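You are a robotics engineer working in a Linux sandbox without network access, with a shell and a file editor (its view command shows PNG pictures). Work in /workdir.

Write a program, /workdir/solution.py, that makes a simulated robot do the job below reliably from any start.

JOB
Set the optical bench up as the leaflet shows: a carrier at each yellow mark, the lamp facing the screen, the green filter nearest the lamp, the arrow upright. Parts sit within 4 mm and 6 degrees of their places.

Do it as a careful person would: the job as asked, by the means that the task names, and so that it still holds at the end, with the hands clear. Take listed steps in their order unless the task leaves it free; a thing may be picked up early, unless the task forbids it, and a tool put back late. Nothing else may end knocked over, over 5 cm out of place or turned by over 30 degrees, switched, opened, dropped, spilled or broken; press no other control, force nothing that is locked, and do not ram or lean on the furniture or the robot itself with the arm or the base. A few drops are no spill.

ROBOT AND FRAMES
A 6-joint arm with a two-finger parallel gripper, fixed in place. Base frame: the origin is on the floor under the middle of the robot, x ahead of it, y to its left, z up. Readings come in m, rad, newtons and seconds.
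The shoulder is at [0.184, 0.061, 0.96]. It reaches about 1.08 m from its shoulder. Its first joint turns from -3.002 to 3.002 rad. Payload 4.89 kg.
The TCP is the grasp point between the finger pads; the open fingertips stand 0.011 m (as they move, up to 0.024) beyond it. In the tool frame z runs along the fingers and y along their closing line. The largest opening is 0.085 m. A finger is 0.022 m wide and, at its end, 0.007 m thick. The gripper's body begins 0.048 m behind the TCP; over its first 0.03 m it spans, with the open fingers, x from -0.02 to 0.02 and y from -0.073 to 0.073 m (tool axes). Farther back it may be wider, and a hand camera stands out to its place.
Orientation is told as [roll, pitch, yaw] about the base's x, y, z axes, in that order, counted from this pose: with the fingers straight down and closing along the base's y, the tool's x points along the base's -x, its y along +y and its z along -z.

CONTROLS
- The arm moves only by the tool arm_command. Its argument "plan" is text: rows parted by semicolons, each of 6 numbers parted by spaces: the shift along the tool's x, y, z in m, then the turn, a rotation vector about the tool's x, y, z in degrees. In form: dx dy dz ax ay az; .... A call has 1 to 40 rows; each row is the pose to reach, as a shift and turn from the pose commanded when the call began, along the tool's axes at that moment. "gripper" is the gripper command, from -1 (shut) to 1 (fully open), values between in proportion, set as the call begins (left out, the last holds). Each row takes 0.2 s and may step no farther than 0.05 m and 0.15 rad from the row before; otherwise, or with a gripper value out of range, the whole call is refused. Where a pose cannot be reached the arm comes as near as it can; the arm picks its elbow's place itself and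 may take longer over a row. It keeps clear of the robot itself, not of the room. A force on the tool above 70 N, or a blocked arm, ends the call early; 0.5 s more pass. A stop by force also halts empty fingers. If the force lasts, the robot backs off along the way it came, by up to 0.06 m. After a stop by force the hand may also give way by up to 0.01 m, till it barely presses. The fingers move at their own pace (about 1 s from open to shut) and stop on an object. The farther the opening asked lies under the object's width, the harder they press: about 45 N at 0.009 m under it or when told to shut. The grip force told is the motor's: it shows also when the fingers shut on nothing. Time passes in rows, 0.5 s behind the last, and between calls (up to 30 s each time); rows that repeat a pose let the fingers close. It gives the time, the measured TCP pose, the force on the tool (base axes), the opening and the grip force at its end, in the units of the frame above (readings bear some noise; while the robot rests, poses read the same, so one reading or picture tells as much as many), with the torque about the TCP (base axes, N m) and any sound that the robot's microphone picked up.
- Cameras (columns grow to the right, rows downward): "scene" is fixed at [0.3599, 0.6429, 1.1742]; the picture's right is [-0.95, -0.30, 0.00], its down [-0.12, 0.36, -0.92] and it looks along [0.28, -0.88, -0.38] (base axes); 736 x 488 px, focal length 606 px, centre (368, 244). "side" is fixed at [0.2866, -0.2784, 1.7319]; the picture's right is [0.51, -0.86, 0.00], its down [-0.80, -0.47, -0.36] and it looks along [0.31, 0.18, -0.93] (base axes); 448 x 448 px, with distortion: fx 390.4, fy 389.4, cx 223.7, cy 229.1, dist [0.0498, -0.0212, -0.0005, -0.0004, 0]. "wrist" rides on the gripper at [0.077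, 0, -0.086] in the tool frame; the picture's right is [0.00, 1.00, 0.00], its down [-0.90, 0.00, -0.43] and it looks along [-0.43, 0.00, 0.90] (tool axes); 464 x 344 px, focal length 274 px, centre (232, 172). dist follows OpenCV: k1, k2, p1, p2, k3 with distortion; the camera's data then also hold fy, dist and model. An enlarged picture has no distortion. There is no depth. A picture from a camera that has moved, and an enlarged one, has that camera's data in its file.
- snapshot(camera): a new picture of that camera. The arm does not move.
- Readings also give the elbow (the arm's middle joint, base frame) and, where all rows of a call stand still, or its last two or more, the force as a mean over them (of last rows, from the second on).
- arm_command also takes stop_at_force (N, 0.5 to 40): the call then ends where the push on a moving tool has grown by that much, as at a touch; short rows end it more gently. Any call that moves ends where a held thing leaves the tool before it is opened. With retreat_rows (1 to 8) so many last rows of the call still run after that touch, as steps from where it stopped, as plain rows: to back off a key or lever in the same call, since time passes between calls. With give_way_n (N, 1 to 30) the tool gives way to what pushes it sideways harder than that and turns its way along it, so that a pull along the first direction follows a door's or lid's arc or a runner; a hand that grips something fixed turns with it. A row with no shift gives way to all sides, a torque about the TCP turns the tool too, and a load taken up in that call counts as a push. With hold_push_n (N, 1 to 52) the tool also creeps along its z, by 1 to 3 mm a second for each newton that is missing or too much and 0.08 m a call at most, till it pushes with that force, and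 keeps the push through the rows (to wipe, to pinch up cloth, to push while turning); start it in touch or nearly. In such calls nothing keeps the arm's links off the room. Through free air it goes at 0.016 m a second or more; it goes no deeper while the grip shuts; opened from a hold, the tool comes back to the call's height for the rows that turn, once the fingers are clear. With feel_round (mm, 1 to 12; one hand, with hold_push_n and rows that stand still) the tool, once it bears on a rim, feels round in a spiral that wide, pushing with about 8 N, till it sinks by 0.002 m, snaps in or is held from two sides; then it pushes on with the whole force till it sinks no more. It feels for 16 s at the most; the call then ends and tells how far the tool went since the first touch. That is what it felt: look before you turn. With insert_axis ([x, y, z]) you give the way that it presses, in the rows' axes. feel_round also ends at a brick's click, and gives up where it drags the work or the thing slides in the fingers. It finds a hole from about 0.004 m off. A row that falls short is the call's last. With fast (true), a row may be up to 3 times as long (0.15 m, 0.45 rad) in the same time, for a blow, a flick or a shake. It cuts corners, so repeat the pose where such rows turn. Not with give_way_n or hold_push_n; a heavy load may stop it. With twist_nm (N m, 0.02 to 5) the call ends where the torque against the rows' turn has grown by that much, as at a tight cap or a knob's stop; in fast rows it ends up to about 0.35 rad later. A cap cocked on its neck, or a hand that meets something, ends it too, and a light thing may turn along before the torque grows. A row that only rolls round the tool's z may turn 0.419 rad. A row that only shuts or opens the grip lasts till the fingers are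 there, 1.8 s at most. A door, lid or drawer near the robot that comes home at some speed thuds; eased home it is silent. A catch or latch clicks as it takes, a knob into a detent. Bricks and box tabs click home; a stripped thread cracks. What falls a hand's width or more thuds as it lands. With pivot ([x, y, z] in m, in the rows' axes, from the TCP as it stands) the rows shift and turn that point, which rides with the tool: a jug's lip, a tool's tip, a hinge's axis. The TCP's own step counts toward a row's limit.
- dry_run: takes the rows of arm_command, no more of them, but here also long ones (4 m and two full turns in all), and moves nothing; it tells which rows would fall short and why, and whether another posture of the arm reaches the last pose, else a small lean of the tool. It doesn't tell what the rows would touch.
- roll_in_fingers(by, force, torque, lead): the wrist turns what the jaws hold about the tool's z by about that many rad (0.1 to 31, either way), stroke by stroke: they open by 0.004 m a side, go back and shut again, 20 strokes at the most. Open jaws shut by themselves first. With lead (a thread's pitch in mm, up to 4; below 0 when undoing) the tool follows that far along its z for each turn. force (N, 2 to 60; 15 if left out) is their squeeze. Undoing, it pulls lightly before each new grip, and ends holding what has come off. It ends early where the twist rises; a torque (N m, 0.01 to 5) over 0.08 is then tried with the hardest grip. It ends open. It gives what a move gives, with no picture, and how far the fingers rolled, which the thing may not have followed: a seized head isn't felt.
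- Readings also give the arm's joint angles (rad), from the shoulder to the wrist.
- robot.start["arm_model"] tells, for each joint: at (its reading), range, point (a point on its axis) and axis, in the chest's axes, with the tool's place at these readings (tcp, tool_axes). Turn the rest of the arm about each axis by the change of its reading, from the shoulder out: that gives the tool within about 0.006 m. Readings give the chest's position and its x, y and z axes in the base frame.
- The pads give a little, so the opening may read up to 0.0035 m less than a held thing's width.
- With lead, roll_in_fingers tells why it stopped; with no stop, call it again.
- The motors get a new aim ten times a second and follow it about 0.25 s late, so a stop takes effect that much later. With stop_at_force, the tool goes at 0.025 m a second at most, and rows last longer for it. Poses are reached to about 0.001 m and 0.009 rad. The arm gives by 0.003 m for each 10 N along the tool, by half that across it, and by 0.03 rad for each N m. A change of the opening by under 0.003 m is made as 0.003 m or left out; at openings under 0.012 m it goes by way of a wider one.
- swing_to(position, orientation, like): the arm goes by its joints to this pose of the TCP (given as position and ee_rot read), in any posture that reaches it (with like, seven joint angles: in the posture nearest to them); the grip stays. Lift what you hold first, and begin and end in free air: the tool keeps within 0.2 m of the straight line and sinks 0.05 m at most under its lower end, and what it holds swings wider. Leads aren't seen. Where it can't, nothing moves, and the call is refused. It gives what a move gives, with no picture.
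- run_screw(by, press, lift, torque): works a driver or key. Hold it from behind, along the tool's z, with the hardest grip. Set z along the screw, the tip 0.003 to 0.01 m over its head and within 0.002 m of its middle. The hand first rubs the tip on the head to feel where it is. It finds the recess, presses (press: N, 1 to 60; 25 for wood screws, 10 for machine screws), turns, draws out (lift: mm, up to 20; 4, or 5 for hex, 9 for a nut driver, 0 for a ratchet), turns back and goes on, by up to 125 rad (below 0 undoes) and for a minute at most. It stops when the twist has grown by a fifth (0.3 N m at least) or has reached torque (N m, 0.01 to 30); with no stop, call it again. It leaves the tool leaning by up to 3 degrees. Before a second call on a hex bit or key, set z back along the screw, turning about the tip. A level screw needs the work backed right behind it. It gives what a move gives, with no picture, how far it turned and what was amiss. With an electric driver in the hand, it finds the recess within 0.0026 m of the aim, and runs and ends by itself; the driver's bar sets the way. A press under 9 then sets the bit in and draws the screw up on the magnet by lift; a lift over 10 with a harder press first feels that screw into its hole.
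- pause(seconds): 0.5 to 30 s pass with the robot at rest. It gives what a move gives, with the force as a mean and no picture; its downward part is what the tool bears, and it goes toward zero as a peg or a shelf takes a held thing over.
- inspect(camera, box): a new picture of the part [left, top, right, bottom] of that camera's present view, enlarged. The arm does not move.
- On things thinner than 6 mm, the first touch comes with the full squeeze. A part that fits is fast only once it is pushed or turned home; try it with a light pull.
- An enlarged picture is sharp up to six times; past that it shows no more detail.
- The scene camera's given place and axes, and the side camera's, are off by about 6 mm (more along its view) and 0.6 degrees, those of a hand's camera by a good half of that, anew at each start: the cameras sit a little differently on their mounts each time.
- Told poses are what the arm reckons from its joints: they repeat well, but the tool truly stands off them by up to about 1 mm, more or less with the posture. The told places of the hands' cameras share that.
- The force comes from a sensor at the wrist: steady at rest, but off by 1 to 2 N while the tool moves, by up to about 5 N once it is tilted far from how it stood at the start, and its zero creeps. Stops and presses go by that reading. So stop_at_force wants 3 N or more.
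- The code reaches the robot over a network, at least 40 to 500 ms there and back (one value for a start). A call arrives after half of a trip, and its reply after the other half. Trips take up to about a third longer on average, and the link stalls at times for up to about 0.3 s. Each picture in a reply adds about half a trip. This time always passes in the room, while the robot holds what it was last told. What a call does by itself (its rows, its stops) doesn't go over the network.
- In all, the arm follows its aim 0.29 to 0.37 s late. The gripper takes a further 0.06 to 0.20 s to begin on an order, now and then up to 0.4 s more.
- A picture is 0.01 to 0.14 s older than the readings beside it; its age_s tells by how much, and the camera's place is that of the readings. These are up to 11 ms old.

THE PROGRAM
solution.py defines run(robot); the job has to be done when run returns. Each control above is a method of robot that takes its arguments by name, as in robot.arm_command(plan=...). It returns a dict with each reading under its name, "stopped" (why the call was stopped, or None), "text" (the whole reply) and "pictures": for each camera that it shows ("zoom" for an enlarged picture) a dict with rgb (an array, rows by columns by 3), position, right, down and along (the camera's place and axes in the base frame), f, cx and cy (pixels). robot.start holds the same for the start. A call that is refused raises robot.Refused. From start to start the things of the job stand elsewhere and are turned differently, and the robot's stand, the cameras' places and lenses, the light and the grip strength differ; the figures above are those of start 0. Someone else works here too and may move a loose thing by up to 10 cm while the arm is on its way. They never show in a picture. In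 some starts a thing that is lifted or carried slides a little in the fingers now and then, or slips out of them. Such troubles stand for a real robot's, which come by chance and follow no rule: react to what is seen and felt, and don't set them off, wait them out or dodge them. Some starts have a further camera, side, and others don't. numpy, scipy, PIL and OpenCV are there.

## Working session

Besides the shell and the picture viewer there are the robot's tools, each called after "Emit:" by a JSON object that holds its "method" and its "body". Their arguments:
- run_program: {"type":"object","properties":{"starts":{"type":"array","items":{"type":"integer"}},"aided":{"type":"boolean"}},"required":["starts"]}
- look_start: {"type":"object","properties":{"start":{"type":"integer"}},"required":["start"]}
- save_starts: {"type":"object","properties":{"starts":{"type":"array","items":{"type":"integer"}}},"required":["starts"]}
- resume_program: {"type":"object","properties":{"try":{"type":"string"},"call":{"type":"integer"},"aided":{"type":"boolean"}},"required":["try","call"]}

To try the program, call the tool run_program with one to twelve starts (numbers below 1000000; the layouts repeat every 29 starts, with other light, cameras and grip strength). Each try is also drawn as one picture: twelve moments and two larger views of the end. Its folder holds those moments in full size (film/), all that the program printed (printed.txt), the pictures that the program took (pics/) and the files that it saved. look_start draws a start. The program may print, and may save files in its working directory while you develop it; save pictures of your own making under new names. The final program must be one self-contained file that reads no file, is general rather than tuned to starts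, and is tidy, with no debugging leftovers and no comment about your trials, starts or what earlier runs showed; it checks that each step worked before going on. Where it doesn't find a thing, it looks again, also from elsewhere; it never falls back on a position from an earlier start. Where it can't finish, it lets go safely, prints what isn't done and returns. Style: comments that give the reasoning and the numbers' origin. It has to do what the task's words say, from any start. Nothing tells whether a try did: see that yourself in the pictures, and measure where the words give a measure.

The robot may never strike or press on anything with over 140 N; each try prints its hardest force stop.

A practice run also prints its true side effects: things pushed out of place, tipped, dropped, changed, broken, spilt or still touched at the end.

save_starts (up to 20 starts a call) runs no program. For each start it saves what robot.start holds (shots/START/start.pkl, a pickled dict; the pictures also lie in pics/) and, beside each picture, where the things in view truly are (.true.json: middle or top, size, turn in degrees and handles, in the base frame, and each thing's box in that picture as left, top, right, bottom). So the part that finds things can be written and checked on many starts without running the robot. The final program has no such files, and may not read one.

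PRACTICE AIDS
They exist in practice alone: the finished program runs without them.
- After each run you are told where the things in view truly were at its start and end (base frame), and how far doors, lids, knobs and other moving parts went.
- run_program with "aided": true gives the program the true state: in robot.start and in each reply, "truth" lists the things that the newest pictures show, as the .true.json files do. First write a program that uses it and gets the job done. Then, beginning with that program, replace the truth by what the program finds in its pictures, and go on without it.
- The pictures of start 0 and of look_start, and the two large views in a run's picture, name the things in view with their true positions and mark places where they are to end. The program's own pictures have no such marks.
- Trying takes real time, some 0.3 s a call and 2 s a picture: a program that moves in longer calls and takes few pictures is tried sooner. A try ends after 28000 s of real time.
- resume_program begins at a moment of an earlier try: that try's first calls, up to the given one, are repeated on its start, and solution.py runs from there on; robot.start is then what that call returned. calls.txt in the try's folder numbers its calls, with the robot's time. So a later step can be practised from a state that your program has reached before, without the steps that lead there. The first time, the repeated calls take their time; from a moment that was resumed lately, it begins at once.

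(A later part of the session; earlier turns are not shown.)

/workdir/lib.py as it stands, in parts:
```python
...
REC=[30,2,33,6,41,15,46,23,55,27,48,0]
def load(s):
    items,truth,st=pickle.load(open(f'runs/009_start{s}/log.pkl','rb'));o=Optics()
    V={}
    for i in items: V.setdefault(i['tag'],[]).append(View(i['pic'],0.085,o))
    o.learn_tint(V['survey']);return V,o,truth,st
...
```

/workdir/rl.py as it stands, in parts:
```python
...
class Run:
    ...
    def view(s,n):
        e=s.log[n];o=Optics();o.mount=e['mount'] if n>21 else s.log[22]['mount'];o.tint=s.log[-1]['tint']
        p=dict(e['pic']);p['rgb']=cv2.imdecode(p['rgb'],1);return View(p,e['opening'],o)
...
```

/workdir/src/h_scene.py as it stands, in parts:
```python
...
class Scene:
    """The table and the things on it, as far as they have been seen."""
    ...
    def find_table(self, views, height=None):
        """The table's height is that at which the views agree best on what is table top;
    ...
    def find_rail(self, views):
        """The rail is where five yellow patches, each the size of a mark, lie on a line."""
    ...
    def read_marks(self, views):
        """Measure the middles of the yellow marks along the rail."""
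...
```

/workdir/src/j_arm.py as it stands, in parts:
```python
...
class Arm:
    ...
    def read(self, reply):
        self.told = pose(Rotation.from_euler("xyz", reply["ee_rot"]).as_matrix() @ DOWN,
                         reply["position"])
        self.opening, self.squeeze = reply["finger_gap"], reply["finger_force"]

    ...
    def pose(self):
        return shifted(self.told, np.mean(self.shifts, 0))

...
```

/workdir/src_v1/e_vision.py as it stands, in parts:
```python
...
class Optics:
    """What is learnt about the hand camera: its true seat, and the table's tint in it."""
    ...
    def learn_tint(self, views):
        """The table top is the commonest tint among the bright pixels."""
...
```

```bash
cd /workdir; cat src/i_plan.py src/j_arm.py
```

```text
# ---------------------------------------------------------------- planning grips and ways

class Grip:
    """A way to hold a part: the tool's pose in the part's frame, and the width between the
    pads. `rank` is 0 for the surest pinch, deep between the pads."""

    def __init__(self, tool, point, width, rank):
        self.tool, self.point, self.width, self.rank = tool, point, width, rank

    def opened(self, room):
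        """The opening that leaves this much room on each side. The jaws reach openings under
        12 mm only by way of wider ones."""
        return float(np.clip(self.width + 2 * room, 0.013, FULL_OPENING))


def grazing(thing, R, point, width):
    """Tool poses with the axes R for a part that lies flat, so low that a pad can only get
    at it with one corner. That corner goes just over the table, under the pinch's point."""
    for up in thing.rests[:, 2]:
        height = point @ up - (thing.shape.corners @ up).min()
        slope, level, down = up @ R
        if abs(slope) < 0.05 and down < -0.45 and height < 0.011 * abs(level) + 0.006:
            corner = R @ [-0.011 * np.sign(level), 0, fingertip(width)]
            middle = R[:, 2] * fingertip(width)
            # The more upright the hand, the more of the pad's end reaches the part.
            aim = middle + (corner - middle) * min(1, 2 * abs(level))
            yield pose(R, point - aim - up * ((corner - aim) @ up + 0.9 * height))


@functools.lru_cache(maxsize=None)
def grips(thing):
    """All of a part's pinches, from every side and at several depths, where the nearly closed
    hand is clear of the rest of the part."""
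    found = []
    for rank, axis, point, width in thing.pinches:
        hand = hand_shape(round(width / MM) + 4)
        square_on = unit(np.cross(axis, X if abs(axis @ X) < 0.5 else Y))
        for degrees, sign in itertools.product(np.arange(0, 360, 7.5), (1, -1)):
            z = turn(axis, degrees) @ square_on
            R = np.column_stack([np.cross(sign * axis, z), sign * axis, z])
            tools = [(pose(R, point + z * (bite * MM - fingertip(width))), 0.6 * depth)
                     for depth, bite in enumerate((14, 10, 7, 4))]
            tools += [(tool, 2.4) for tool in grazing(thing, R, point, width)]
            found += [Grip(tool, point, width, rank + extra) for tool, extra in tools
                      if separation(hand, tool, thing.shape, np.eye(4)) > 1.2 * MM]
    return found


def lean(tool):
    """Degrees between the fingers and straight down."""
    return np.degrees(np.arccos(np.clip(-tool[2, 2], -1, 1)))


def backed(tool, by):
    return shifted(tool, -by * tool[:3, 2])


RUN_UP = 0.05       # the straight part of the way to and from a grip: longer than any post
SLACK = 0.3         # the share of its spare reach that the arm keeps on ways between chosen poses


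class Planner:
    """Chooses grips, looks and ways that the arm reaches and that keep clear of the scene."""

    def __init__(self, model, scene):
        self.model, self.scene = model, scene

    def clearance(self, tool, opening, but=None, load=None, low=True):
        """The least gap between the arm and the table or the things `but` one; below zero
        where the arm cannot go. `load` is a part with its pose in the tool frame. The table's
        height is known well, so it counts as 2 mm lower. But unless the arm has to be `low`,
        it counts as far higher, for things that have been put on it unseen."""
        q = self.model.inverse(tool, SLACK)
        if q is None:
            return -1
        but = load[0] if load else but
        movers = [(hand_shape(round(opening / MM)), tool)]
        movers += [(load[0].shape, tool @ load[1])] if load else []
        wrist = self.model.forward(q)[1][1:]        # three housings of 60 mm radius
        least = min([apply(T, shape.corners)[:, 2].min() for shape, T in movers]
                    + [wrist[:, 2].min() - 0.06]) - self.scene.height
        least = least + 0.002 if low else 0.4 * least
        for other in self.scene.others(but):
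            if least > 0:
                least = min(least, other.shape.gap(apply(inv(other.pose), wrist)).min() - 0.06,
                            *(separation(*mover, other.shape, other.pose) for mover in movers))
        return min(least, FAR)

    def comfort(self, thing, T, grip, room):
        """The least gap that the hand keeps at the part in pose T: coming or leaving along
        the fingers, `room` open on each side, and closed on it while it is raised."""
        tool, wide, least = T @ grip.tool, grip.opened(room), FAR
        stages = [(tool, grip.width), (tool, wide)]
        stages += [(backed(tool, by), wide) for by in (0.012, 0.027, RUN_UP)]
        stages += [(shifted(tool, by * Z), grip.width) for by in (0.02, RUN_UP)]
        for at, opening in stages:
            least = min(least, self.clearance(at, opening, but=thing))
            if least < 1.5 * MM or self.model.inverse(at) is None:
                return -1
        hand = hand_shape(round(wide / MM))
        own = min(separation(hand, backed(grip.tool, by), thing.shape, np.eye(4))
                  for by in (0, 0.012, 0.027))
        return least if own > 1.5 * MM else -1

    def way_out(self, thing, T):
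        """The direction in which a part is lifted: up its own axis out of a seat, else as
        nearly straight up as what hangs over it allows."""
        if T[2, 2] > 0.99:
            return T[:3, 2]

        def room(way):
            return min(separation(thing.shape, shifted(T, by * way), t.shape, t.pose)
                       for t in self.scene.others(thing) for by in (0.015, 0.03, 0.05, 0.075))

        ways = [Z] + [turn(Z, a) @ turn(X, b) @ Z for b in (25, 50) for a in range(0, 360, 45)]
        return max(ways, key=lambda way: min(room(way), 5 * MM) + MM * way[2])

    def handover(self, thing, start, goals, most_lean, known):
        """The cheapest grip that takes a part from its pose to one of the goals, as (cost,
        grip, room at the start, goal, room at the goal), or None. `known` keeps the checks."""
        def fit(T, grip):
            """The cost of tight quarters at one end, and the room to open the jaws by."""
            key = T.tobytes(), id(grip)
            if key not in known:
                known[key] = np.inf, None
                for room, cost in (8 * MM, 0), (4 * MM, 0.5):
                    gap = self.comfort(thing, T, grip, room)
                    cost += 2 * max(0, 1 - gap / (5 * MM)) if gap > 0 else np.inf
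                    known[key] = min(known[key], (cost, room), key=lambda option: option[0])
                    if cost < 0.5:
                        break
            return known[key]

        options = []
        every = grips(thing)
        tools = np.array([g.tool[:3, :3] for g in every])
        for goal in goals:
            costs = np.array([g.rank for g in every])
            for T in start, goal:
                _, slope, down = (T[2, :3] @ tools).T
                leans = np.degrees(np.arccos(np.clip(-down, -1, 1)))
                costs += np.where(leans < most_lean, (leans / 33)**2 + 8 * slope**2, np.inf)
            options += [(costs[k], every[k], goal) for k in np.flatnonzero(costs < 16)]
        best = None
        for cost, grip, goal in sorted(options, key=lambda option: option[0]):
            if best and cost >= best[0]:
                break
            if any(self.model.inverse(T @ grip.tool) is None for T in (start, goal)):
                continue
            cost += self.awkwardness(thing, grip, start, goal)
            rooms = []
            for T in start, goal:
                if cost < (best[0] if best else np.inf):
                    extra, room = fit(T, grip)
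                    cost, rooms = cost + extra, rooms + [room]
            if cost < (best[0] if best else np.inf):
                best = cost, grip, rooms[0], goal, rooms[1]
        return best

    def awkwardness(self, thing, grip, start, goal):
        """Extra cost for a long turn of the wrist, and for a round part whose post the camera
        would not see: nothing else shows how such a part is turned in the jaws."""
        spin = sum(abs(self.model.inverse(T @ grip.tool)[5]) for T in (start, goal))
        eye = (grip.tool @ CAMERA)[:3, 3]
        blind = thing.shape.round.any() and hidden(
            np.array([[0, 0, 0.008]]) + 0.008 * unit(eye), eye, [(thing.shape.pieces, np.eye(4))])[0]
        return 0.03 * spin + 4 * blind

    def free_spots(self, thing):
        """Places on the bare table for laying a part down: roomy, and at an easy reach."""
        spots = self.scene.bare
        room = np.min([t.shape.gap(apply(inv(t.pose), spots + 0.015 * Z))
                       for t in self.scene.others(thing)], axis=0)
        room = np.minimum(room, -self.scene.off_table(spots))
        reach = np.linalg.norm((spots - self.model.base)[:, :2], axis=1)
        merit = np.where(room > 0.055, np.minimum(room, 0.11) - 0.15 * np.abs(reach - 0.62) + 1, -1)
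        return spots[distinct(np.tile(np.eye(3), (len(spots), 1, 1)), spots, merit, 2, 0.12, 1)]

    def lying(self, thing):
        """Poses in which a part could be laid down: on its broadest sides, turned any way."""
        shape = thing.shape
        heights = -(thing.rests[:, 2] @ (shape.corners - shape.middle).T).min(1)
        return [pose(turn(Z, yaw) @ R, spot + height * Z - turn(Z, yaw) @ R @ shape.middle)
                for spot in self.free_spots(thing) for R, height in zip(thing.rests, heights)
                if height < 1.45 * heights.min() for yaw in range(0, 360, 30)]

    def next_move(self, thing, goals):
        """The next handover towards the goals: straight there if the hand need not lean far
        for that, else to a place on the table from which it need not."""
        known = {}
        direct = self.handover(thing, thing.pose, goals, 62, known)
        if direct and direct[0] < 8:
            return direct
        best, least = direct, direct[0] - 2 if direct else np.inf
        onward = [(self.handover(thing, T, goals, 55, known), T) for T in self.lying(thing)]
        for second, T in sorted((o for o in onward if o[0]), key=lambda o: o[0][0]):
            first = second[0] < least and self.handover(thing, thing.pose, [T], 62, known)
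            if first and max(first[0], second[0]) + 0.2 * first[0] < least:
                best, least = first, max(first[0], second[0]) + 0.2 * first[0]
        return best

    def raised(self, tool, height):
        """A tool pose moved up to a height, and drawn in as far as the arm's reach needs."""
        tool = shifted(tool, max(0, height - tool[2, 3]) * Z)
        inward = unit((self.model.base - tool[:3, 3]) * [1, 1, 0])
        for _ in range(30):
            if self.model.inverse(tool, 1.5 * SLACK) is not None:
                return tool
            tool = shifted(tool, 0.01 * inward)
        return None

    def arc(self, A, B):
        """Poses on the way from A to B on which all joints turn evenly, 35 mm apart at most."""
        qa, qb = self.model.inverse(A, SLACK), self.model.inverse(B, SLACK)
        path = [A]
        for share in np.linspace(0, 1, int(np.abs(qb - qa).sum() / 0.02) + 2):
            T = self.model.forward(qa + (qb - qa) * share)[0]
            if distance(T, path[-1]) > 0.022 or angle(T, path[-1]) > 6:
                path.append(T)
        return path[1:] + line(path[-1], B, 0.035)

    def route(self, start, goal, opening, load=None):
        """The lowest way between two poses in free air that keeps 20 mm from everything,
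        except near its ends. None if there is none."""
        gap = functools.partial(self.clearance, opening=opening, load=load, low=False)
        ends = [(T, max(gap(T), 0)) for T in (start, goal)]

        def clear(T):
            need = min([0.02] + [room - MM + 0.25 * distance(T, end) for end, room in ends])
            return need <= 0 or gap(T) >= need

        low, high = sorted([start[2, 3], goal[2, 3]])
        for height in [low, *(high + np.arange(0, 0.25, 0.025))]:
            A, B = self.raised(start, height), self.raised(goal, height)
            if A is None or B is None:
                continue
            # The arm lags its aim and would cut the corners: a repeated pose lets it catch up.
            path = line(start, A, 0.035) + [A] if distance(start, A) > MM else []
            path += self.arc(A, B) + ([B] + line(B, goal, 0.025) if distance(B, goal) > MM else [])
            if all(map(clear, path)):
                return path
        return None

    def looks(self, point, points, n, solids, start, distance_to=0.23):
        """n tool poses that show the points round `point` from sides as different as the
        arm's reach and the solids in the way allow, in an order that keeps the way short."""
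        outward = np.degrees(np.arctan2(*(point - self.model.base)[1::-1]))
        upright = turn(Z, outward) @ DOWN
        sight = unit(CAMERA[:3, :3] @ [0, -0.22, 1])     # through the picture above the fingers
        options = []
        for tilt, around in [(0, 0), *itertools.product((22, 42, 58), range(0, 360, 45))]:
            way = turn(Z, outward + around) @ turn(Y, tilt) @ -Z
            R = Rotation.align_vectors([way], [upright @ sight])[0].as_matrix() @ upright
            eye = point - distance_to * way
            tool = pose(R, eye - R @ CAMERA[:3, 3])
            if (lean(tool) < 62 and self.model.inverse(tool) is not None
                    and self.clearance(tool, FULL_OPENING, low=False) > 0.02):
                shown = 1 - hidden(points, eye, solids).mean()
                options.append((tool, way, shown**2 * (0.8 if tilt == 58 else 1)))
        chosen = []
        while options and len(chosen) < n:
            def merit(option):
                apart = min([np.arccos(min(1, option[1] @ c[1])) for c in chosen]
                            or [1 - abs(option[1][2] + 0.75)])
                return min(apart, 1.1) * option[2] - 0.0003 * lean(option[0])

            chosen.append(options.pop(int(np.argmax([merit(o) for o in options]))))
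        return min(itertools.permutations([c[0] for c in chosen]), key=lambda order: sum(
            distance(a, b) for a, b in zip((start, *order), order)))


# ---------------------------------------------------------------- driving the arm

class Trouble(Exception):
    """A step did not go as it should; the job looks again and tries anew."""


class Arm:
    """The robot's controls in terms of poses. All poses are in the frame in which the hand
    camera's place is told; the tool's readings differ from that by a small fixed shift."""

    def __init__(self, robot):
        self.robot, self.model, self.optics = robot, Kinematics(robot.start), Optics()
        self.lens = robot.start["pictures"]["wrist"]
        self.shifts = []
        self.read(robot.start)
        self.view(self.lens)
        self.aim = self.pose        # where the last command puts the tool, on average

    def read(self, reply):
        self.told = pose(Rotation.from_euler("xyz", reply["ee_rot"]).as_matrix() @ DOWN,
                         reply["position"])
        self.opening, self.squeeze = reply["finger_gap"], reply["finger_force"]

    @property
    def pose(self):
        return shifted(self.told, np.mean(self.shifts, 0))

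    def view(self, picture):
        view = View(picture, self.opening, self.optics)
        self.shifts.append(view.tool[:3, 3] - self.told[:3, 3])
        return view

    def picture(self, points=None):
        """A picture of the hand camera, enlarged to the given points."""
        size = np.array(self.lens["rgb"].shape[1::-1])
        low, high = np.zeros(2), size
        if points is not None:
            local = apply(inv(self.pose @ CAMERA), points)
            pixels = local[:, :2] / np.maximum(local[:, 2:], 0.02) * self.lens["f"] + size / 2
            pixels = np.clip(pixels, 0, size)
            span = size * np.clip(np.max((np.ptp(pixels, axis=0) + 24) / size), 0.2, 1)
            low = np.clip((pixels.min(0) + pixels.max(0) - span) / 2, 0, size - span)
            high = low + span
        box = [int(v) for v in (*low, *high)]
        return self.view(self.robot.inspect(camera="wrist", box=box)["pictures"]["zoom"])

    def follow(self, path, opening=None, touch=None):
        """Move through the poses; the jaws set off for `opening` at once. With `touch`, stop
        at a push of so many newtons. Returns whether the arm got to the end."""
        options = {} if touch is None else {"stop_at_force": touch}
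        if opening is not None:
            options["gripper"] = float(np.clip(2 * opening / FULL_OPENING - 1, -1, 1))
        for first in range(0, len(path), 40):
            poses = path[first:first + 40]
            rows = [untwist(inv(self.aim) @ T) for T in poses]
            plan = "; ".join(" ".join(f"{v:.5f}" for v in (*row[:3], *np.degrees(row[3:])))
                             for row in rows)
            try:
                reply = self.robot.arm_command(plan=plan, **options)
            except self.robot.Refused as refusal:
                raise Trouble(f"a move was refused: {refusal}") from refusal
            self.read(reply)
            if reply["stopped"] or distance(self.pose, poses[-1]) > 0.005:
                self.aim = self.pose
                return False
            # Each joint stops a little off its aim by chance; only what lasts is taken out.
            self.aim = poses[-1] @ twist(0.3 * untwist(inv(poses[-1]) @ self.pose))
        return True

    def slide_to(self, goal, step, touch=None):
        """Move straight to a pose, `step` metres a row."""
        return self.follow(line(self.pose, goal, step, 2), touch=touch)

    def settle(self, goal, within):
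        """Bring the tool to within a sideways distance of a pose next to it. The joints do not
        follow steps under about 1 mm, so each try starts from a few millimetres off."""
        for _ in range(5):
            if np.hypot(*(self.pose - goal)[:2, 3]) > within or distance(self.pose, goal) > 3 * within:
                self.follow([shifted(goal, np.array([1.5, 1.5, 2.5]) * MM)] * 2 + [goal] * 2)

    def jaws(self, opening):
        self.follow([self.aim], opening)
```

```bash
cd /workdir; cat src/k_job.py src/z_debug.py; cat rl.py st.sh ed.py t15.py lib.py
```

```text
# ---------------------------------------------------------------- the job

# The leaflet's steps in their order: each part, and what it goes onto or into.
STEPS = {f"carrier {n}": "rail" for n in range(1, 6)} | {
    "lamp": "carrier 1", "double frame": "carrier 2", "single frame": "carrier 3",
    "lens": "carrier 4", "wide frame": "carrier 5", "filter": "double frame",
    "arrow": "double frame", "aperture": "single frame", "screen": "wide frame"}

# How deep each kind of foot goes in, and how far off it may be as it enters: the grooves
# have 0.5 mm of play and no lead-in, while posts and the ridge have 2 mm tapers.
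DEPTH = {"channel": 0.012, "post": 0.022, "plate": 0.038}
AIM = {"channel": 0.9 * MM, "post": 0.9 * MM, "plate": 0.25 * MM}
TOUCH = 5           # newtons that count as meeting something
SQUEEZE = 0.009     # how far under a part's width the jaws are sent, for their full force


class Job:
    def __init__(self, robot):
        self.arm, self.scene = Arm(robot), Scene()
        self.planner = Planner(self.arm.model, self.scene)
        self.part = self.grip = None        # what the hand holds, and how
        self.held = self.anchor = None      # its pose in the tool frame: now, and since it last slid
        self.origin = None                  # where it was taken from
        self.laps = 0

    # ------------------------------------------------------------ moving and looking

    def travel(self, goal, opening=None):
        """Go to a pose through free air."""
        load = (self.part, self.held) if self.part else None
        widest = max(self.arm.opening, opening or 0)
        path = self.planner.route(self.arm.pose, goal, widest, load)
        if path is None:
            raise Trouble("no free way")
        if not self.arm.follow(path + [goal], opening):
            raise Trouble("the arm was stopped on its way")

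    def overview(self):
        """Pictures of the whole table from two arcs round the robot, 0.2 m above its shoulder;
        they show each spot from at least two sides. Each lap looks from slightly elsewhere."""
        base, views = self.arm.model.base, []
        aside, inward = [(0, 0), (5, 0.05), (-5, -0.04)][self.laps % 3]
        self.laps += 1
        for radius, tilt, bearings in [(0.47 - inward, 8, np.linspace(38, -57, 6)),
                                       (0.76 - abs(inward), 3, np.linspace(-57, 27, 8))]:
            for bearing in bearings + aside:
                R = turn(Z, bearing)
                goal = pose(R @ turn(Y, tilt) @ DOWN, base + R @ [radius, 0, 0.19])
                if self.scene.height is None:
                    above = self.planner.raised(self.arm.pose, goal[2, 3])
                    path = line(self.arm.pose, above, 0.035) + self.planner.arc(above, goal)
                    self.arm.follow(path + [goal], FULL_OPENING)
                else:
                    self.travel(goal, FULL_OPENING)
                views.append(self.arm.picture())
        return views

    def close_ups(self, thing, points, n=3, distance_to=0.23):
        """Enlarged pictures of some points of a thing, from n sides."""
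        middle = (points.min(0) + points.max(0)) / 2
        some = points[::len(points) // 60 + 1]
        views = []
        for tool in self.planner.looks(middle, some, n, self.scene.solids(thing), self.arm.pose,
                                       distance_to):
            self.travel(tool, FULL_OPENING)
            views.append(self.arm.picture(middle + 1.15 * (points - middle)))
        return views

    def get_bearings(self):
        """Find the table and the rail, measure the camera's seat on it, and find the rest."""
        scene, views = self.scene, []
        for _ in range(3):
            views += self.overview()
            self.arm.optics.learn_tint(views)
            scene.find_table(views)
            if scene.find_rail(views):
                break
        else:
            raise Trouble("the rail is not to be seen")
        rail = scene["rail"]
        scene.height = rail.pose[2, 3]
        scene["leaflet"].pose = scene.find(scene["leaflet"], views)[0]
        end = apply(rail.pose, rail.shape.skin[rail.shape.skin[:, 0] < -0.13])
        ends = self.close_ups(rail, end, 6, 0.28)
        for _ in range(2):
            rail.pose = calibrate(self.arm.optics, rail.shape, rail.pose, views + ends)
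            if not scene.read_marks(views):
                raise Trouble("the rail's marks are not to be made out")
        scene.find_table(views, rail.pose[2, 3])
        scene.take_stock(views)
        # The carriers are alike: number them along the rail, which keeps their ways short.
        carriers = [scene[name] for name, base in STEPS.items() if base == "rail"]
        found = sorted((c.pose for c in carriers if c.pose is not None),
                       key=lambda T: (inv(rail.pose) @ T)[0, 3])
        for carrier, T in itertools.zip_longest(carriers, found):
            carrier.pose = T

    def look_for(self, thing, near):
        """Take stock of the whole table anew, with a closer look round a point if given."""
        views = self.overview()
        if near is not None:
            patch = grid(*(near[:2, None] + np.linspace(-0.1, 0.1, 5)), [self.scene.height])
            views += self.close_ups(thing, patch.reshape(-1, 3), 3, 0.3)
        self.scene.take_stock(views)

    def examine(self, thing):
        """Measure a part's pose from close by. If it is not there, look for it all over."""
        scene, expected = self.scene, None
        for _ in range(6):
            if thing.pose is None:
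                self.look_for(thing, expected)
            if thing.pose is None:
                continue
            expected = thing.middle
            views = self.close_ups(thing, apply(thing.pose, thing.shape.skin))
            T, score = scene.find(thing, views, expected)
            thing.pose = T if score > 0.25 else None
            if thing.pose is not None:
                thing.pose, quality = refine(thing.shape, T, views, scene.solids(thing), FREE,
                                             blurs=(0.6, 0.4, 0.3))
                if quality > 0.5 and np.linalg.norm(thing.middle - expected) < 0.02:
                    return
        raise Trouble(f"the {thing.name} is not to be found")

    # ------------------------------------------------------------ places

    def goals(self, part):
        """The poses in which a part is at its place, given where its base is now."""
        rail, base = self.scene["rail"].pose, self.scene[STEPS[part.name]]
        if base.pose is None:
            raise Trouble(f"the {base.name} is gone")
        along = unit(rail[:3, 0] * [1, 1, 0])
        level = np.column_stack([along, np.cross(Z, along), Z])
        if part.foot == "channel":
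            mark = self.scene.marks[list(STEPS).index(part.name)]
            T = pose(level, apply(rail, np.array([mark, 0, 0.022])))
        elif part.foot == "post":
            # The part's +y, which is where the lamp shines, points up the scale to the screen.
            T = pose(level @ turn(Z, -90), apply(base.pose, np.array(base.seats["post"][0]) * MM))
        else:
            grooves = [base.pose @ pose(p=np.array(seat) * MM) for seat in base.seats["plate"]]
            T = (min if part.name == "filter" else max)(grooves, key=lambda T: T[:3, 3] @ along)
        return [T @ twin for twin in part.twins]

    def misplacement(self, part):
        """How far a part is from its place, as a share of the 4 mm and 6 degrees allowed."""
        return min(max(np.linalg.norm(apply(T, part.shape.middle) - part.middle) / 0.004,
                       angle(T, part.pose) / 6) for T in self.goals(part))

    # ------------------------------------------------------------ picking and placing

    def pick(self, part, grip, room):
        """Take a part and lift it clear. It is looked at again just before the jaws go round
        it, since it may have been moved."""
        arm, scene = self.arm, self.scene

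        def look():
            view = arm.picture(apply(part.pose, part.shape.corners))
            T, quality = refine(part.shape, part.pose, [view], scene.solids(part),
                                (0.7, 0.7, 0.4, 0.4, 0.4, 0.5), blurs=(1, 0.6, 0.35))
            if quality < 0.4:
                raise Trouble(f"the {part.name} is no longer where it was")
            part.pose = T

        hover = backed(part.pose @ grip.tool, RUN_UP)
        self.travel(hover, grip.opened(room))
        look()
        try:
            if not arm.slide_to(part.pose @ grip.tool, 0.005, TOUCH):
                raise Trouble(f"the hand met something on its way to the {part.name}")
            look()
            arm.settle(part.pose @ grip.tool, 0.9 * MM)
            arm.jaws(grip.width - SQUEEZE)
            if not -min(0.0045, grip.width / 2) < arm.opening - grip.width < 0.003:
                arm.jaws(grip.opened(room))
                raise Trouble(f"the jaws did not close squarely on the {part.name}")
        except Trouble:
            arm.slide_to(hover, 0.008)
            raise
        self.part, self.grip, self.origin = part, grip, part.pose
        self.held = self.anchor = inv(arm.pose) @ part.pose
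        up = shifted(arm.pose, RUN_UP * self.planner.way_out(part, part.pose))
        if not arm.slide_to(up, 0.005, 20):
            raise Trouble(f"the {part.name} did not come up")
        self.sight()

    def holds(self):
        """Whether the part is still between the jaws; empty, they close further."""
        return self.arm.opening > self.grip.width - min(0.005, self.grip.width / 2)

    def let_go(self, room):
        """Open the jaws and draw the hand back along the fingers."""
        self.part.pose, self.part = self.arm.pose @ self.held, None
        self.arm.jaws(self.grip.opened(room))
        self.arm.slide_to(backed(self.arm.pose, RUN_UP), 0.008)

    def sight(self, base=None):
        """Measure how the part sits in the jaws, and in the same picture where its base is:
        what the camera gets wrong about the one, it gets wrong about the other."""
        arm, part, scene = self.arm, self.part, self.scene
        if not self.holds():
            raise Trouble(f"the {part.name} has slipped out")
        points = apply(arm.pose @ self.anchor, part.shape.corners)
        view = arm.picture(np.vstack([points + 0.008 * Z, points - (0.04 if base else 0.015) * Z]))
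        T, quality, slid = scene.in_jaws(part, self.grip, arm.pose @ self.anchor, view)
        if quality < 0.35:
            raise Trouble(f"the {part.name} is not to be seen in the jaws")
        part.pose, self.held = T, inv(arm.pose) @ T
        if slid:
            self.anchor = self.held
        if base is not None:
            play = (0.7, 0.7, 0.3, 0.4, 0.4, 0.6) if base.pinches else (0.5, 0.5, 0.2, 0.02, 0.02, 0.05)
            T, quality = refine(base.shape, base.pose, [view], scene.solids(base), play,
                                blurs=(1, 0.6, 0.35, 0.25))
            if quality < 0.3:
                raise Trouble(f"the {base.name} is no longer where it was")
            if base.pinches:
                base.pose = T

    def insert(self, seat, base=None):
        """Lower the held part into a seat, a function that gives the part's pose there. Where
        it stands up on a rim, lift it, look again and try a little to one side."""
        arm, part = self.arm, self.part
        depth = DEPTH[part.foot]

        def tool(height, aside=(0, 0)):
            return seat() @ pose(p=(*aside, height)) @ inv(self.held)

        def short():
            return (inv(seat()) @ arm.pose @ self.held)[2, 3]

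        self.travel(tool(depth + 0.016))
        self.sight(base)
        if self.planner.clearance(tool(0), arm.opening, but=part) < 0:
            raise Trouble(f"the {part.name} has slid too far in the jaws")
        asides = [(0, 0)] * 3 + [(0, 1), (0, -1), (1, 0), (-1, 0), (1, 1), (-1, -1), (1, -1), (-1, 1)]
        for aside in np.array(asides) * 2 * AIM[part.foot]:
            arm.slide_to(tool(depth + 0.002, aside), 0.003, TOUCH)
            self.sight(base)
            arm.settle(tool(depth + 0.002, aside), AIM[part.foot])
            entered, near = tool(depth - 0.004, aside), tool(0.002, aside)
            arm.follow(line(arm.pose, entered, 0.001) + line(entered, near, 0.003)
                       + line(near, tool(-0.0015, aside), 0.0005), touch=TOUCH)
            if short() > 0.003:
                self.sight()
            # Over half way in, a part is guided and sinks home by itself.
            if short() < 0.45 * depth:
                return
            arm.slide_to(shifted(arm.pose, (depth + 0.003 - short()) * Z), 0.004)
        raise Trouble(f"the {part.name} does not go in")

    def lay_down(self, goal):
        """Lower the held part until it touches what is under it."""
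        arm = self.arm
        self.travel(shifted(goal, 0.025 * Z) @ inv(self.held))
        self.sight()
        near, through = (shifted(goal, by * Z) @ inv(self.held) for by in (0.003, -0.003))
        arm.follow(line(arm.pose, near, 0.004, 2) + line(near, through, 0.0006), touch=4)

    def put_back(self):
        if self.part.foot != "channel" and self.origin[2, 2] > 0.99:
            self.insert(lambda: self.origin)
        else:
            self.lay_down(self.origin)

    def set_aside(self):
        """Set the part on the bare table just as it hangs in the jaws."""
        T = self.arm.pose @ self.held
        corners = apply(T, self.part.shape.corners)
        for spot in self.planner.free_spots(self.part)[:1]:
            over = spot - np.r_[corners.mean(0)[:2], corners[:, 2].min() - 0.04]
            self.travel(shifted(self.arm.pose, over))
        self.arm.slide_to(shifted(self.arm.pose, -0.06 * Z), 0.003, 4)

    def unload(self):
        """Empty the hand after a trouble, and take stock if the part has fallen."""
        part = self.part
        for way in self.put_back, self.set_aside, self.set_aside:
            self.arm.jaws(self.grip.width - SQUEEZE)
            if not self.holds():
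                fallen_from = (self.arm.pose @ self.held @ np.r_[part.shape.middle, 1])[:3]
                self.part = part.pose = None
                self.arm.slide_to(backed(self.arm.pose, 0.02), 0.008, TOUCH)
                self.look_for(part, fallen_from)
                return
            try:
                way()
                break
            except Trouble as trouble:
                print(f"{part.name}: {trouble}")
        self.let_go(4 * MM)

    def move(self, part):
        """One handover: to the part's place, or to the table if it has to be gripped anew."""
        goals = self.goals(part)
        move = self.planner.next_move(part, goals)
        if move is None:
            raise Trouble(f"no grip on the {part.name} is free")
        _, grip, room, goal, room_after = move
        self.pick(part, grip, room)
        if any(goal is T for T in goals):
            self.insert(lambda: min(self.goals(part), key=lambda T: angle(T, goal)),
                        self.scene[STEPS[part.name]])
        else:
            self.lay_down(goal)
        self.let_go(room_after)

    def fit(self, part):
        """Bring a part to its place, once its base is seen at its own. Returns how many times
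        the part was handled, or None if it is not at its place in the end."""
        base = self.scene[STEPS[part.name]]
        for handled in range(9):
            try:
                if self.part:
                    self.unload()
                self.examine(part)
                if base.pose is not None and self.misplacement(part) < 0.8:
                    return handled
                if base.pinches and self.fit(base) is None:
                    return None
                self.move(part)
            except Trouble as trouble:
                print(f"{part.name}: {trouble}")
        return None

    def run(self):
        """Work through the steps, then check them all again until nothing needs handling."""
        self.get_bearings()
        for _ in range(3):
            handled = {name: self.fit(self.scene[name]) for name in STEPS}
            if not any(handled.values()):
                break
        if self.part:
            self.unload()
        self.travel(self.planner.raised(self.arm.pose, self.scene.height + 0.35))
        for name, times in handled.items():
            if times is None:
                print(f"Not done: the {name} is not at its place.")


def run(robot):
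    Job(robot).run()


# DEBUG LAYER
import pickle, time, traceback, os
np.set_printoptions(precision=2, suppress=True, linewidth=200)
_log = []; _J = [None]; _n = [0]; _t = [0]; _c0 = time.process_time()
def _p(*a): print('%6.1f|%4.0f' % (_t[0], time.process_time() - _c0), *a)
def _fmt(T): return '%s %s' % ((T[:3, 3] * 1000).round(1), np.degrees(rotvec(T[:3, :3])).round(1))
def _wrap(cls, name, after=None, before=None):
    f = getattr(cls, name)
    def g(self, *a, **k):
        if before: before(self, *a, **k)
        r = f(self, *a, **k)
        if after: after(self, r, *a, **k)
        return r
    setattr(cls, name, g)
def _read(s, r, reply):
    _t[0] = reply['t']; s.last = reply
    if reply.get('stopped') or 'out of reach' in reply['text']:
        _p('   STOP', (reply['stopped'] or '').replace('the force on the tool changed by as much as was asked; the commanded pose now lies on the row\'s line, as far along as the tool got', 'F'), reply['contact_force'], [l for l in reply['text'].split('\n') if 'reach' in l or 'sound' in l or 'heard' in l])
    else:
        x = [l for l in reply['text'].split('\n') if 'sound' in l or 'heard' in l]
        if x: _p('   SOUND', x)
_wrap(Arm, 'read', _read)
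def _view(s, v, pic):
    v.n = _n[0]; _n[0] += 1
    sc = _J[0].scene if _J[0] else None
    if _n[0] > 1500: raise SystemError('too many pictures')
    _log.append(dict(n=v.n, t=_t[0], pic={k: (x if k != 'rgb' else cv2.imencode('.png', x)[1]) for k, x in pic.items()}, opening=s.opening, mount=s.optics.mount.copy(), tint=s.optics.tint,
                     poses={n: t.pose for n, t in sc.things.items()} if sc else {}, height=sc and sc.height, marks=sc and sc.marks, top=sc and sc.top, bare=None, fits=[]))
_wrap(Arm, 'view', _view)
_refine = refine; _quiet = [0]
def refine(shape, T, views, solids, play, *a, **k):
    U, q = _refine(shape, T, views, solids, play, *a, **k)
    if not _quiet[0] and _J[0] and views:
        name = min((t for t in _J[0].scene.things.values() if t.shape is shape), key=lambda t: 9 if t.pose is None else distance(t.pose, U)).name
        _log[views[-1].n]['fits'].append((name, U, q))
        _p('   fit', name, 'v%d' % views[-1].n, 'q %.2f' % q, 'd', ((apply(U, shape.middle) - apply(T, shape.middle)) * 1000).round(1), np.degrees(rotvec(U[:3, :3] @ T[:3, :3].T)).round(1))
    return U, q
def _q(n):
    def f(*a, **k): _quiet[0] += n
    return f
def _found(s, r, thing, views, around=None):
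    _quiet[0] -= 1
    _p('  find', thing.name, 'v%d' % views[-1].n, '%.2f' % r[1], None if r[0] is None else (apply(r[0], thing.shape.middle).round(4).tolist(), round(float(np.degrees(np.arccos(min(1, r[0][2, 2])))))))
_wrap(Scene, 'find', _found, _q(1))
_conf = Scene.confirms
def _confirms(s, thing, views):
    _quiet[0] += 1; r = _conf(s, thing, views); _quiet[0] -= 1
    if not r: _p('  gone', thing.name)
    return r
Scene.confirms = _confirms
def _mv(s, r, thing, goals):
    if r is None: _p('  NO PLAN'); return
    c, g, r0, goal, r1 = r
    _p('  plan %.1f' % c, 'rank %.1f w %.0f' % (g.rank, g.width * 1000), 'lean %.0f %.0f' % (lean(thing.pose @ g.tool), lean(goal @ g.tool)), 'room', r0, r1, 'direct' if any(goal is T for T in goals) else 'VIA ' + _fmt(goal))
_wrap(Planner, 'next_move', _mv)
_wrap(Job, 'fit', before=lambda s, p: _p('==', p.name))
_wrap(Arm, 'jaws', lambda s, r, o: _p('   jaws %.1f -> %.1f %.0fN' % (o * 1000, s.opening * 1000, s.squeeze), s.last['contact_force']))
_wrap(Arm, 'settle', lambda s, r, g, *a: _p('   settle', _fmt(inv(g) @ s.pose)))
def _inj(s, r, part, grip, e, v):
    _quiet[0] -= 1; _log[v.n]['fits'].append((part.name, r[0], r[1]))
    _p('   held v%d q %.2f' % (v.n, r[1]), _fmt(inv(v.tool) @ r[0] @ grip.tool @ pose(p=(0, 0, 0))), 'SLID %.1f %.1f' % (np.linalg.norm(apply(r[0], grip.point) - apply(e, grip.point)) * 1000, angle(r[0], e)) if r[2] else '')
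_wrap(Scene, 'in_jaws', _inj, _q(1))
def _ins(s, r, seat, base=None): _p('   in, short %.1f' % ((inv(seat()) @ s.arm.pose @ s.held)[2, 3] * 1000), s.arm.last['contact_force'])
_wrap(Job, 'insert', _ins)
def _mis(s, r, part):
    T = min(s.goals(part), key=lambda T: angle(T, part.pose))
    if r < 3: _p('  mis %.2f' % r, _fmt(inv(T) @ part.pose))
_wrap(Job, 'misplacement', _mis)
_wrap(Job, 'get_bearings', lambda s, r: _p('mount', (untwist(s.arm.optics.mount) * 1000).round(1), 'marks', s.scene.marks * 1000, 'h %.4f' % s.scene.height))
def run(robot):
    j = Job(robot); _J[0] = j
    try: j.run()
    except Exception: print(traceback.format_exc()[-900:])
    _log[-1].update(end={n: t.pose for n, t in j.scene.things.items()}, bare=j.scene.bare, start={k: v for k, v in robot.start.items() if k != 'pictures'})
    pickle.dump(_log, open('log.pkl', 'wb'))
    _p('END')
from lib import *
class Run:
    def __init__(s,d):
        d=glob.glob(f'runs/{d}*')[0] if not d.startswith('runs') else d
        s.log=pickle.load(open(d+'/log.pkl','rb'));s.kit=kit()
    def view(s,n):
        e=s.log[n];o=Optics();o.mount=e['mount'] if n>21 else s.log[22]['mount'];o.tint=s.log[-1]['tint']
        p=dict(e['pic']);p['rgb']=cv2.imdecode(p['rgb'],1);return View(p,e['opening'],o)
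    def scene(s,n):
        e=s.log[n];S=Scene();S.height,S.marks,S.top,S.bare=e['height'],e['marks'],e['top'],s.log[-1].get('bare')
        S.things['rail']=Thing('rail',rail_shape(S.marks/MM),'white',two_faced=False)
        for k,T in e['poses'].items(): S[k].pose=T
        return S
    def show(s,n,fits=True):
        v=s.view(n);it=[(s.kit[k].shape,T) for k,T,q in s.log[n]['fits'] if k in s.kit] if fits else []
        im=draw(v,it);cv2.putText(im,str(n),(5,20),0,0.6,(255,0,255),2);return im
def mont(ims,cols=2,w=690,f='/tmp/a.png'):
    ims=[cv2.resize(i,(w,int(w*344/464)),interpolation=cv2.INTER_AREA) for i in ims]
    while len(ims)%cols: ims.append(ims[0]*0)
    cv2.imwrite(f,np.vstack([np.hstack(ims[i:i+cols]) for i in range(0,len(ims),cols)])[...,::-1])
if __name__=='__main__':
    R=Run(sys.argv[1]);ns=[a for a in sys.argv[2:]]
    cols=2 if len(ns)<=4 else 3
    mont([R.show(int(n.strip('r')),not n.endswith('r')) for n in ns],cols,690 if cols==2 else 464)
#!/bin/bash
# summary of troubles in a run
for d in runs/$1_start*; do echo "#### $d $(tail -1 $d/printed.txt)"; grep -nE "SLID [0-9.]+ |^[a-zA-Z]|STOP [^s]|STOP stopped in row [0-9]+: [^F]|SOUND|gone|NO PLAN" $d/printed.txt | awk '{ if (match($0,/SLID [0-9.]+ [0-9.]+/)) { split(substr($0,RSTART,RLENGTH),a," "); if (a[2]<2 && a[3]<2.5) next } print substr($0,1,210) }' | head -${2:-25}; done
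def sub(f,a,b,n=1):
    s=open('/workdir/src/'+f).read()
    assert s.count(a)>=1,(f,a)
    open('/workdir/src/'+f,'w').write(s.replace(a,b) if n==0 else s.replace(a,b,n))
def between(f,a,b,new):
    s=open('/workdir/src/'+f).read();i=s.index(a);j=s.index(b,i) if b else len(s)
    open('/workdir/src/'+f,'w').write(s[:i]+new+s[j:])
exec(open('rl.py').read().split("if __name__")[0])
for d in sys.argv[1:]:
    R=Run('012_start'+d+'/') if 0 else Run('runs/012_start'+d);S=R.scene(22);o=Optics();o.tint=R.log[-1]['tint'];o.mount=R.log[22]['mount'].copy()
    def V(ns):
        vs=[R.view(n) for n in ns]
        for v in vs: v.optics=o
        return vs
    print(d,'run',untwist(o.mount)*1000)
    # carriers: close-ups plus pick views
    for e in [e for e in R.log[:70] if e['fits'] and e['fits'][0][0].startswith('carrier') and len(R.log[e['n']+1]['fits'])==1 and len(R.log[e['n']+2]['fits'])==1 and not R.log[e['n']-1]['fits']][:3]:
        n=e['n'];o.mount=R.log[22]['mount'].copy();vs=V(range(n-2,n+3))
        calibrate(o,carrier_shape(),e['fits'][0][1],vs);print('  carrier',n,untwist(o.mount)*1000,[round(np.degrees(np.arctan2(v.tool[1,1],v.tool[0,1]))) for v in vs])
    o.mount=R.log[22]['mount'].copy();vs=V(range(1,21));T=calibrate(o,S['rail'].shape,S['rail'].pose,vs);print('  again',untwist(o.mount)*1000,[round(np.degrees(np.arctan2(v.tool[1,1],v.tool[0,1]))) for v in vs[14:]])
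    print('  q',[round(refine(S['rail'].shape,T,[v],[],(.01,)*6,blurs=(.3,))[1],2) for v in vs])
import pickle,time,sys,glob
from dv import *
for f in sorted(glob.glob('src/[a-w]_*.py')): exec(compile(open(f).read(),f,'exec'))
np.set_printoptions(precision=4,suppress=True,linewidth=170)
REC=[30,2,33,6,41,15,46,23,55,27,48,0]
def load(s):
    items,truth,st=pickle.load(open(f'runs/009_start{s}/log.pkl','rb'));o=Optics()
    V={}
    for i in items: V.setdefault(i['tag'],[]).append(View(i['pic'],0.085,o))
    o.learn_tint(V['survey']);return V,o,truth,st
def draw(view,items,sc=1):
    im=view.rgb.astype(np.uint8).copy()
    if sc!=1: im=cv2.resize(im,None,fx=sc,fy=sc,interpolation=cv2.INTER_CUBIC)
    for k,(sh,T) in enumerate(items):
        oth=[(s.pieces,U) for j,(s,U) in enumerate(items) if j!=k]
        P,px,n,dp,rim=view.edges(sh,T,oth)
        for p,r in zip((px+0.5)*sc-0.5,rim): cv2.circle(im,(int(p[0]*16),int(p[1]*16)),9,(0,255,0) if r==1 else (0,255,255),-1,cv2.LINE_AA,4)
    return im
PAL=dict(bare=(0,255,255),table=(190,180,150),yellow=(255,230,0),blue=(0,60,255),red=(255,0,0),green=(0,200,0),wood=(160,90,20),white=(255,255,255),dark=(0,0,0))
def classes(v):
    im=np.full(v.rgb.shape,(120,0,140),np.uint8)
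    for c,m in v.masks.items(): im[m>0]=PAL[c]
    im[v.uncovered()==0]=(70,70,70);return im
```

```bash
cd /workdir; ./st.sh 012 14 | cut -c1-170; ls runs; ls runs/012_start6
```

```text
#### runs/012_start0 2564.9| 347 END
29: 159.2| 109    STOP stopped in row 7: the held thing left the tool; the commanded pose is now the measured one [0.2, 0.7, -0.1] []
30:carrier 1: the carrier 1 did not come up
142: 595.6| 142    held v107 q 0.81 [-0.  -0.7  6. ] [ 0.  -0.2  0.1] SLID 5.8 0.3
242:1001.1| 181    held v169 q 0.82 [ 0.4 -1.   0.7] [-3.3 -0.   1.5] SLID 0.7 3.2
288:1161.6| 193    held v196 q 0.88 [ 0.9 -0.5  5.6] [-0.  -1.4  0.3] SLID 5.4 1.6
430:arrow: the arrow is not to be found
#### runs/012_start1   65.4|  13   gone leaflet
3:  65.4|  13   gone leaflet
#### runs/012_start10 1368.5| 208 END
3:  67.2|  54   gone leaflet
71: 255.2| 123    held v49 q 0.88 [0.5 0.1 4.5] [ 0.1 -0.1  0. ] SLID 4.3 0.2
298:1046.0| 184    held v183 q 0.81 [ 1.5 -0.2  4.6] [-0.3 -1.2 -0.3] SLID 4.6 1.3
#### runs/012_start11 2755.7| 436 END
50: 206.5| 114    held v38 q 0.86 [-0.3  0.8  2.4] [-0.1 -0.4 -0.2] SLID 2.4 0.4
293:arrow: the arrow is not to be found
304:arrow: the arrow is not to be found
315:arrow: the arrow is not to be found
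328:arrow: the arrow is not to be found
332:core = scene.find(thing, views, expected)
347:ValueError: need at least one array to concatenate
#### runs/012_start2   78.5|  53   find rack v14 0.56 ([0.7442, -0.2789, 0.7486], 0)
#### runs/012_start3 4130.6| 604 END
3:  64.9|  52   gone leaflet
415:arrow: the arrow is not to be found
428:arrow: the arrow is not to be found
505:arrow: the arrow is not to be found
519:arrow: the arrow is not to be found
532:arrow: the arrow is not to be found
544:arrow: the arrow is not to be found
#### runs/012_start4 
#### runs/012_start5   38.3|   8   find leaflet v14 0.53 ([1.0548, -0.1979, 0.8751], 0)
#### runs/012_start6 7564.5|1029 END
104:carrier 5: the carrier 5 is no longer where it was
219: 865.8| 180   NO PLAN
220:lens: no grip on the lens is free
229:lens: the lens is no longer where it was
236: 932.5| 190   NO PLAN
237:lens: no grip on the lens is free
244: 965.0| 193   NO PLAN
245:lens: no grip on the lens is free
252: 993.9| 197   NO PLAN
253:lens: no grip on the lens is free
260:1021.8| 200   NO PLAN
261:lens: no grip on the lens is free
268:1050.2| 203   NO PLAN
269:lens: no grip on the lens is free
#### runs/012_start7 6427.2| 525 END
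32:carrier 1: the rail is no longer where it was
47:carrier 1: the rail is no longer where it was
49: 220.8| 117    STOP stopped in row 8: the held thing left the tool; the commanded pose is now the measured one [-0.2, -0.1, -0.1] []
50:carrier 1: the arm was stopped on its way
63:carrier 1: the rail is no longer where it was
78:carrier 1: the rail is no longer where it was
93:carrier 1: the rail is no longer where it was
108:carrier 1: the rail is no longer where it was
120: 550.4| 142    held v90 q 0.90 [1.  2.  0.4] [ 0.4 -0.3 -0.2] SLID 2.2 0.4
123:carrier 1: the rail is no longer where it was
138:carrier 1: the rail is no longer where it was
150: 665.9| 151    held v106 q 0.89 [ 0.7  1.8 -0.5] [-0.  -0.6 -0.1] SLID 2.2 0.5
153:carrier 1: the rail is no longer where it was
156: 687.2| 153    held v108 q 0.85 [ 2.1  1.9 -0.1] [-0.  -4.9 -0.2] SLID 1.0 4.4
#### runs/012_start8   66.4|  12   gone leaflet
3:  66.4|  12   gone leaflet
#### runs/012_start9 6887.4| 942 END
32:carrier 1: the rail is no longer where it was
47:carrier 1: the rail is no longer where it was
62:carrier 1: the rail is no longer where it was
77:carrier 1: the rail is no longer where it was
92:carrier 1: the rail is no longer where it was
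107:carrier 1: the rail is no longer where it was
122:carrier 1: the rail is no longer where it was
137:carrier 1: the rail is no longer where it was
152:carrier 1: the rail is no longer where it was
248:carrier 1: the rail is no longer where it was
263:carrier 1: the rail is no longer where it was
278:carrier 1: the rail is no longer where it was
280: 907.6| 164    held v163 q 0.86 [ 0.6 -0.3  3.5] [ 0.  -0.2  0.1] SLID 3.2 0.3
293:carrier 1: the rail is no longer where it was
002_start1
004_start0
005_start0
006_start0
007_start0
008_start0
009_start0
009_start15
009_start2
009_start23
009_start27
009_start30
009_start33
009_start41
009_start46
009_start48
009_start55
009_start6
010_start0
011_start0
012_start0
012_start1
012_start10
012_start11
012_start2
012_start3
012_start4
012_start5
012_start6
012_start7
012_start8
012_start9
calls.txt
film
film.png
log.pkl
printed.txt
solution.py
```

```bash
cd /workdir; grep -n "mount" runs/012_start*/printed.txt runs/010_start0/printed.txt| cut -c1-200; grep -n "fit rail" runs/012_start9/printed.txt | head -5; head -12 runs/012_start9/printed.txt
```

```text
runs/012_start0/printed.txt:20: 100.7| 108 mount [-2.8  1.2 -3.6  0.2  6.2  4.7] marks [-199.5  -119.75  -39.5    30.5   180.5 ] h 0.7405
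runs/012_start10/printed.txt:22:  67.2| 113 mount [ 2.8 -1.3  3.3  5.4 -4.1  5.6] marks [-173.25  -93.    -13.     57.    207.  ] h 0.7404
runs/012_start11/printed.txt:20:  89.2| 107 mount [ 1.7 -0.2 -2.7  5.8  2.7  0.3] marks [-200.   -120.    -40.     30.25  180.25] h 0.7405
runs/012_start3/printed.txt:22:  64.9| 110 mount [ 1.8  3.4  5.7  2.8  4.1 -0.3] marks [-200.   -120.    -39.75   30.    180.  ] h 0.7404
runs/012_start6/printed.txt:20:  75.7| 121 mount [-0.  -2.4 -6.5 -4.8  2.   1.8] marks [-200.   -120.    -40.     30.25  180.  ] h 0.7408
runs/012_start7/printed.txt:20: 100.1| 111 mount [ 2.5 -2.1 -1.2  4.  -0.  -4.2] marks [-199.   -119.25  -39.75   30.    180.  ] h 0.7405
runs/012_start9/printed.txt:20:  61.9| 113 mount [ 4.4 -0.8  6.5 -1.   4.2 -2.8] marks [-231.   -152.25  -72.25   -2.5   146.75] h 0.7405
runs/010_start0/printed.txt:20:  76.3|  68 mount [-2.2  0.7 -3.3 -0.3  5.4  4.3] marks [-200.25 -120.25  -40.     30.    180.  ] h 0.7403
1:  40.1|   5    fit rail v14 q 0.35 d [ 3.2  0.6 -9.3] [0.1 0.  0.3]
31: 124.4| 116    fit rail v27 q 0.22 d [ 1.2  0.2 -0.1] [-0. -0. -0.]
46: 172.1| 119    fit rail v35 q 0.21 d [ 1.3  0.2 -0.1] [-0. -0. -0.]
61: 219.5| 121    fit rail v43 q 0.22 d [ 1.3  0.1 -0.1] [-0. -0. -0.]
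76: 266.4| 124    fit rail v51 q 0.20 d [ 1.3  0.2 -0.1] [-0. -0. -0.]
  40.1|   5    fit rail v14 q 0.35 d [ 3.2  0.6 -9.3] [0.1 0.  0.3]
  40.1|  45   find leaflet v14 0.39 ([0.964, -0.0832, 0.8796], 0)
  61.9|  53   find rack v14 0.45 ([0.7607, -0.2587, 0.7493], 0)
  61.9|  56   find long holder v14 0.42 ([0.7716, 0.0918, 0.7526], 0)
  61.9|  57   find short holder v14 0.35 ([0.5086, 0.0671, 0.7525], 0)
  61.9|  59   find arrow v14 0.54 ([0.7575, -0.1239, 0.7723], 2)
  61.9|  66   find screen v14 0.40 ([0.7587, -0.2187, 0.7743], 1)
  61.9|  70   find filter v14 0.45 ([0.7643, -0.3934, 0.7721], 2)
  61.9|  75   find aperture v14 0.26 ([0.7605, -0.3136, 0.7718], 1)
  61.9|  77   find single frame v14 0.54 ([0.7824, 0.1825, 0.7846], 1)
  61.9|  79   find lens v14 0.52 ([0.7613, 0.0018, 0.7925], 1)
  61.9|  85   find double frame v14 0.43 ([0.6647, 0.2929, 0.755], 90)
```

```bash
cd /workdir; cat > t16.py <<'E'
exec(open('rl.py').read().split("if __name__")[0])
def sets():
    for d in ['0','3','6','7','9','10','11']:
        R=Run('runs/012_start'+d);o=Optics();vs=[R.view(n) for n in range(1,15)]
        for v in vs: v.optics=o
        o.learn_tint(vs);yield d,o,vs
    for s in REC:
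        V,o,truth,st=load(s);yield 'r%d'%s,o,V['survey']
if __name__=='__main__':
  for d,o,vs in sets():
    t=time.time();S=Scene();S.find_table(vs);h=S.height;ok=S.find_rail(vs);S.read_marks(vs)
    print(d,ok,'h %.4f'%h,S['rail'].pose[:3,3],S.marks*1000 if S.marks is not None else None,'%.1f'%(time.time()-t),flush=True)
E
python3 t16.py
```

```text
0 True h 0.7430 [ 0.6909 -0.1468  0.7366] [-197.   -117.    -37.25   33.    183.  ] 3.9
3 True h 0.7540 [ 0.6474 -0.1457  0.746 ] [-198.25 -118.5   -39.5    30.    178.75] 3.7
6 True h 0.7400 [ 0.7478 -0.0516  0.7335] [-200.5  -120.    -39.75   30.75  181.  ] 3.9
7 True h 0.7460 [ 0.6421 -0.1321  0.7388] [-200.5  -120.25  -39.25   30.75  181.25] 3.7
9 True h 0.7570 [ 0.6489 -0.096   0.7477] [-230.5  -151.25  -71.25   -2.25  145.75] 3.5
10 True h 0.7540 [ 0.6527 -0.1072  0.7445] [-174.25  -94.25  -13.     57.    208.  ] 3.4
11 True h 0.7460 [ 0.7085 -0.1469  0.7379] [-201.5  -120.25  -40.25   30.5   181.25] 3.8
r30 True h 0.7600 [ 0.6372 -0.1731  0.7563] [-193.25 -114.5   -35.75   33.5   182.25] 2.4
r2 True h 0.7520 [ 0.5798 -0.0775  0.7392] [-199.5  -119.5   -39.5    31.5   180.25] 2.3
r33 True h 0.7540 [ 0.6979 -0.181   0.7501] [-193.25 -113.75  -35.25   33.5   182.25] 2.4
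r6 True h 0.7430 [ 0.7514 -0.0511  0.7333] [-200.5  -119.5   -39.25   31.25  182.75] 2.4
r41 True h 0.7570 [ 0.7577 -0.1371  0.7425] [-200.   -119.75  -40.     29.75  180.  ] 2.6
r15 True h 0.7480 [ 0.6532 -0.1409  0.7452] [-178.25  -98.75  -19.     51.    199.75] 2.5
r46 True h 0.7570 [ 0.6515 -0.1727  0.7461] [-196.75 -117.25  -36.25   34.    183.  ] 2.6
r23 True h 0.7480 [ 0.7991 -0.2178  0.7454] [-196.   -116.5   -37.5    31.75  181.25] 3.2
r55 True h 0.7430 [ 0.7811 -0.3217  0.7345] [-164.    -83.25   -3.75   67.    217.75] 2.6
r27 True h 0.7430 [ 0.7059 -0.1006  0.7349] [-199.5  -119.25  -38.5    31.5   181.75] 2.5
r48 True h 0.7600 [ 0.7426 -0.0261  0.7478] [-200.   -120.75  -41.25   28.    176.  ] 2.6
r0 True h 0.7460 [ 0.6919 -0.138   0.7364] [-189.   -109.    -28.5    41.25  192.25] 3.4
```

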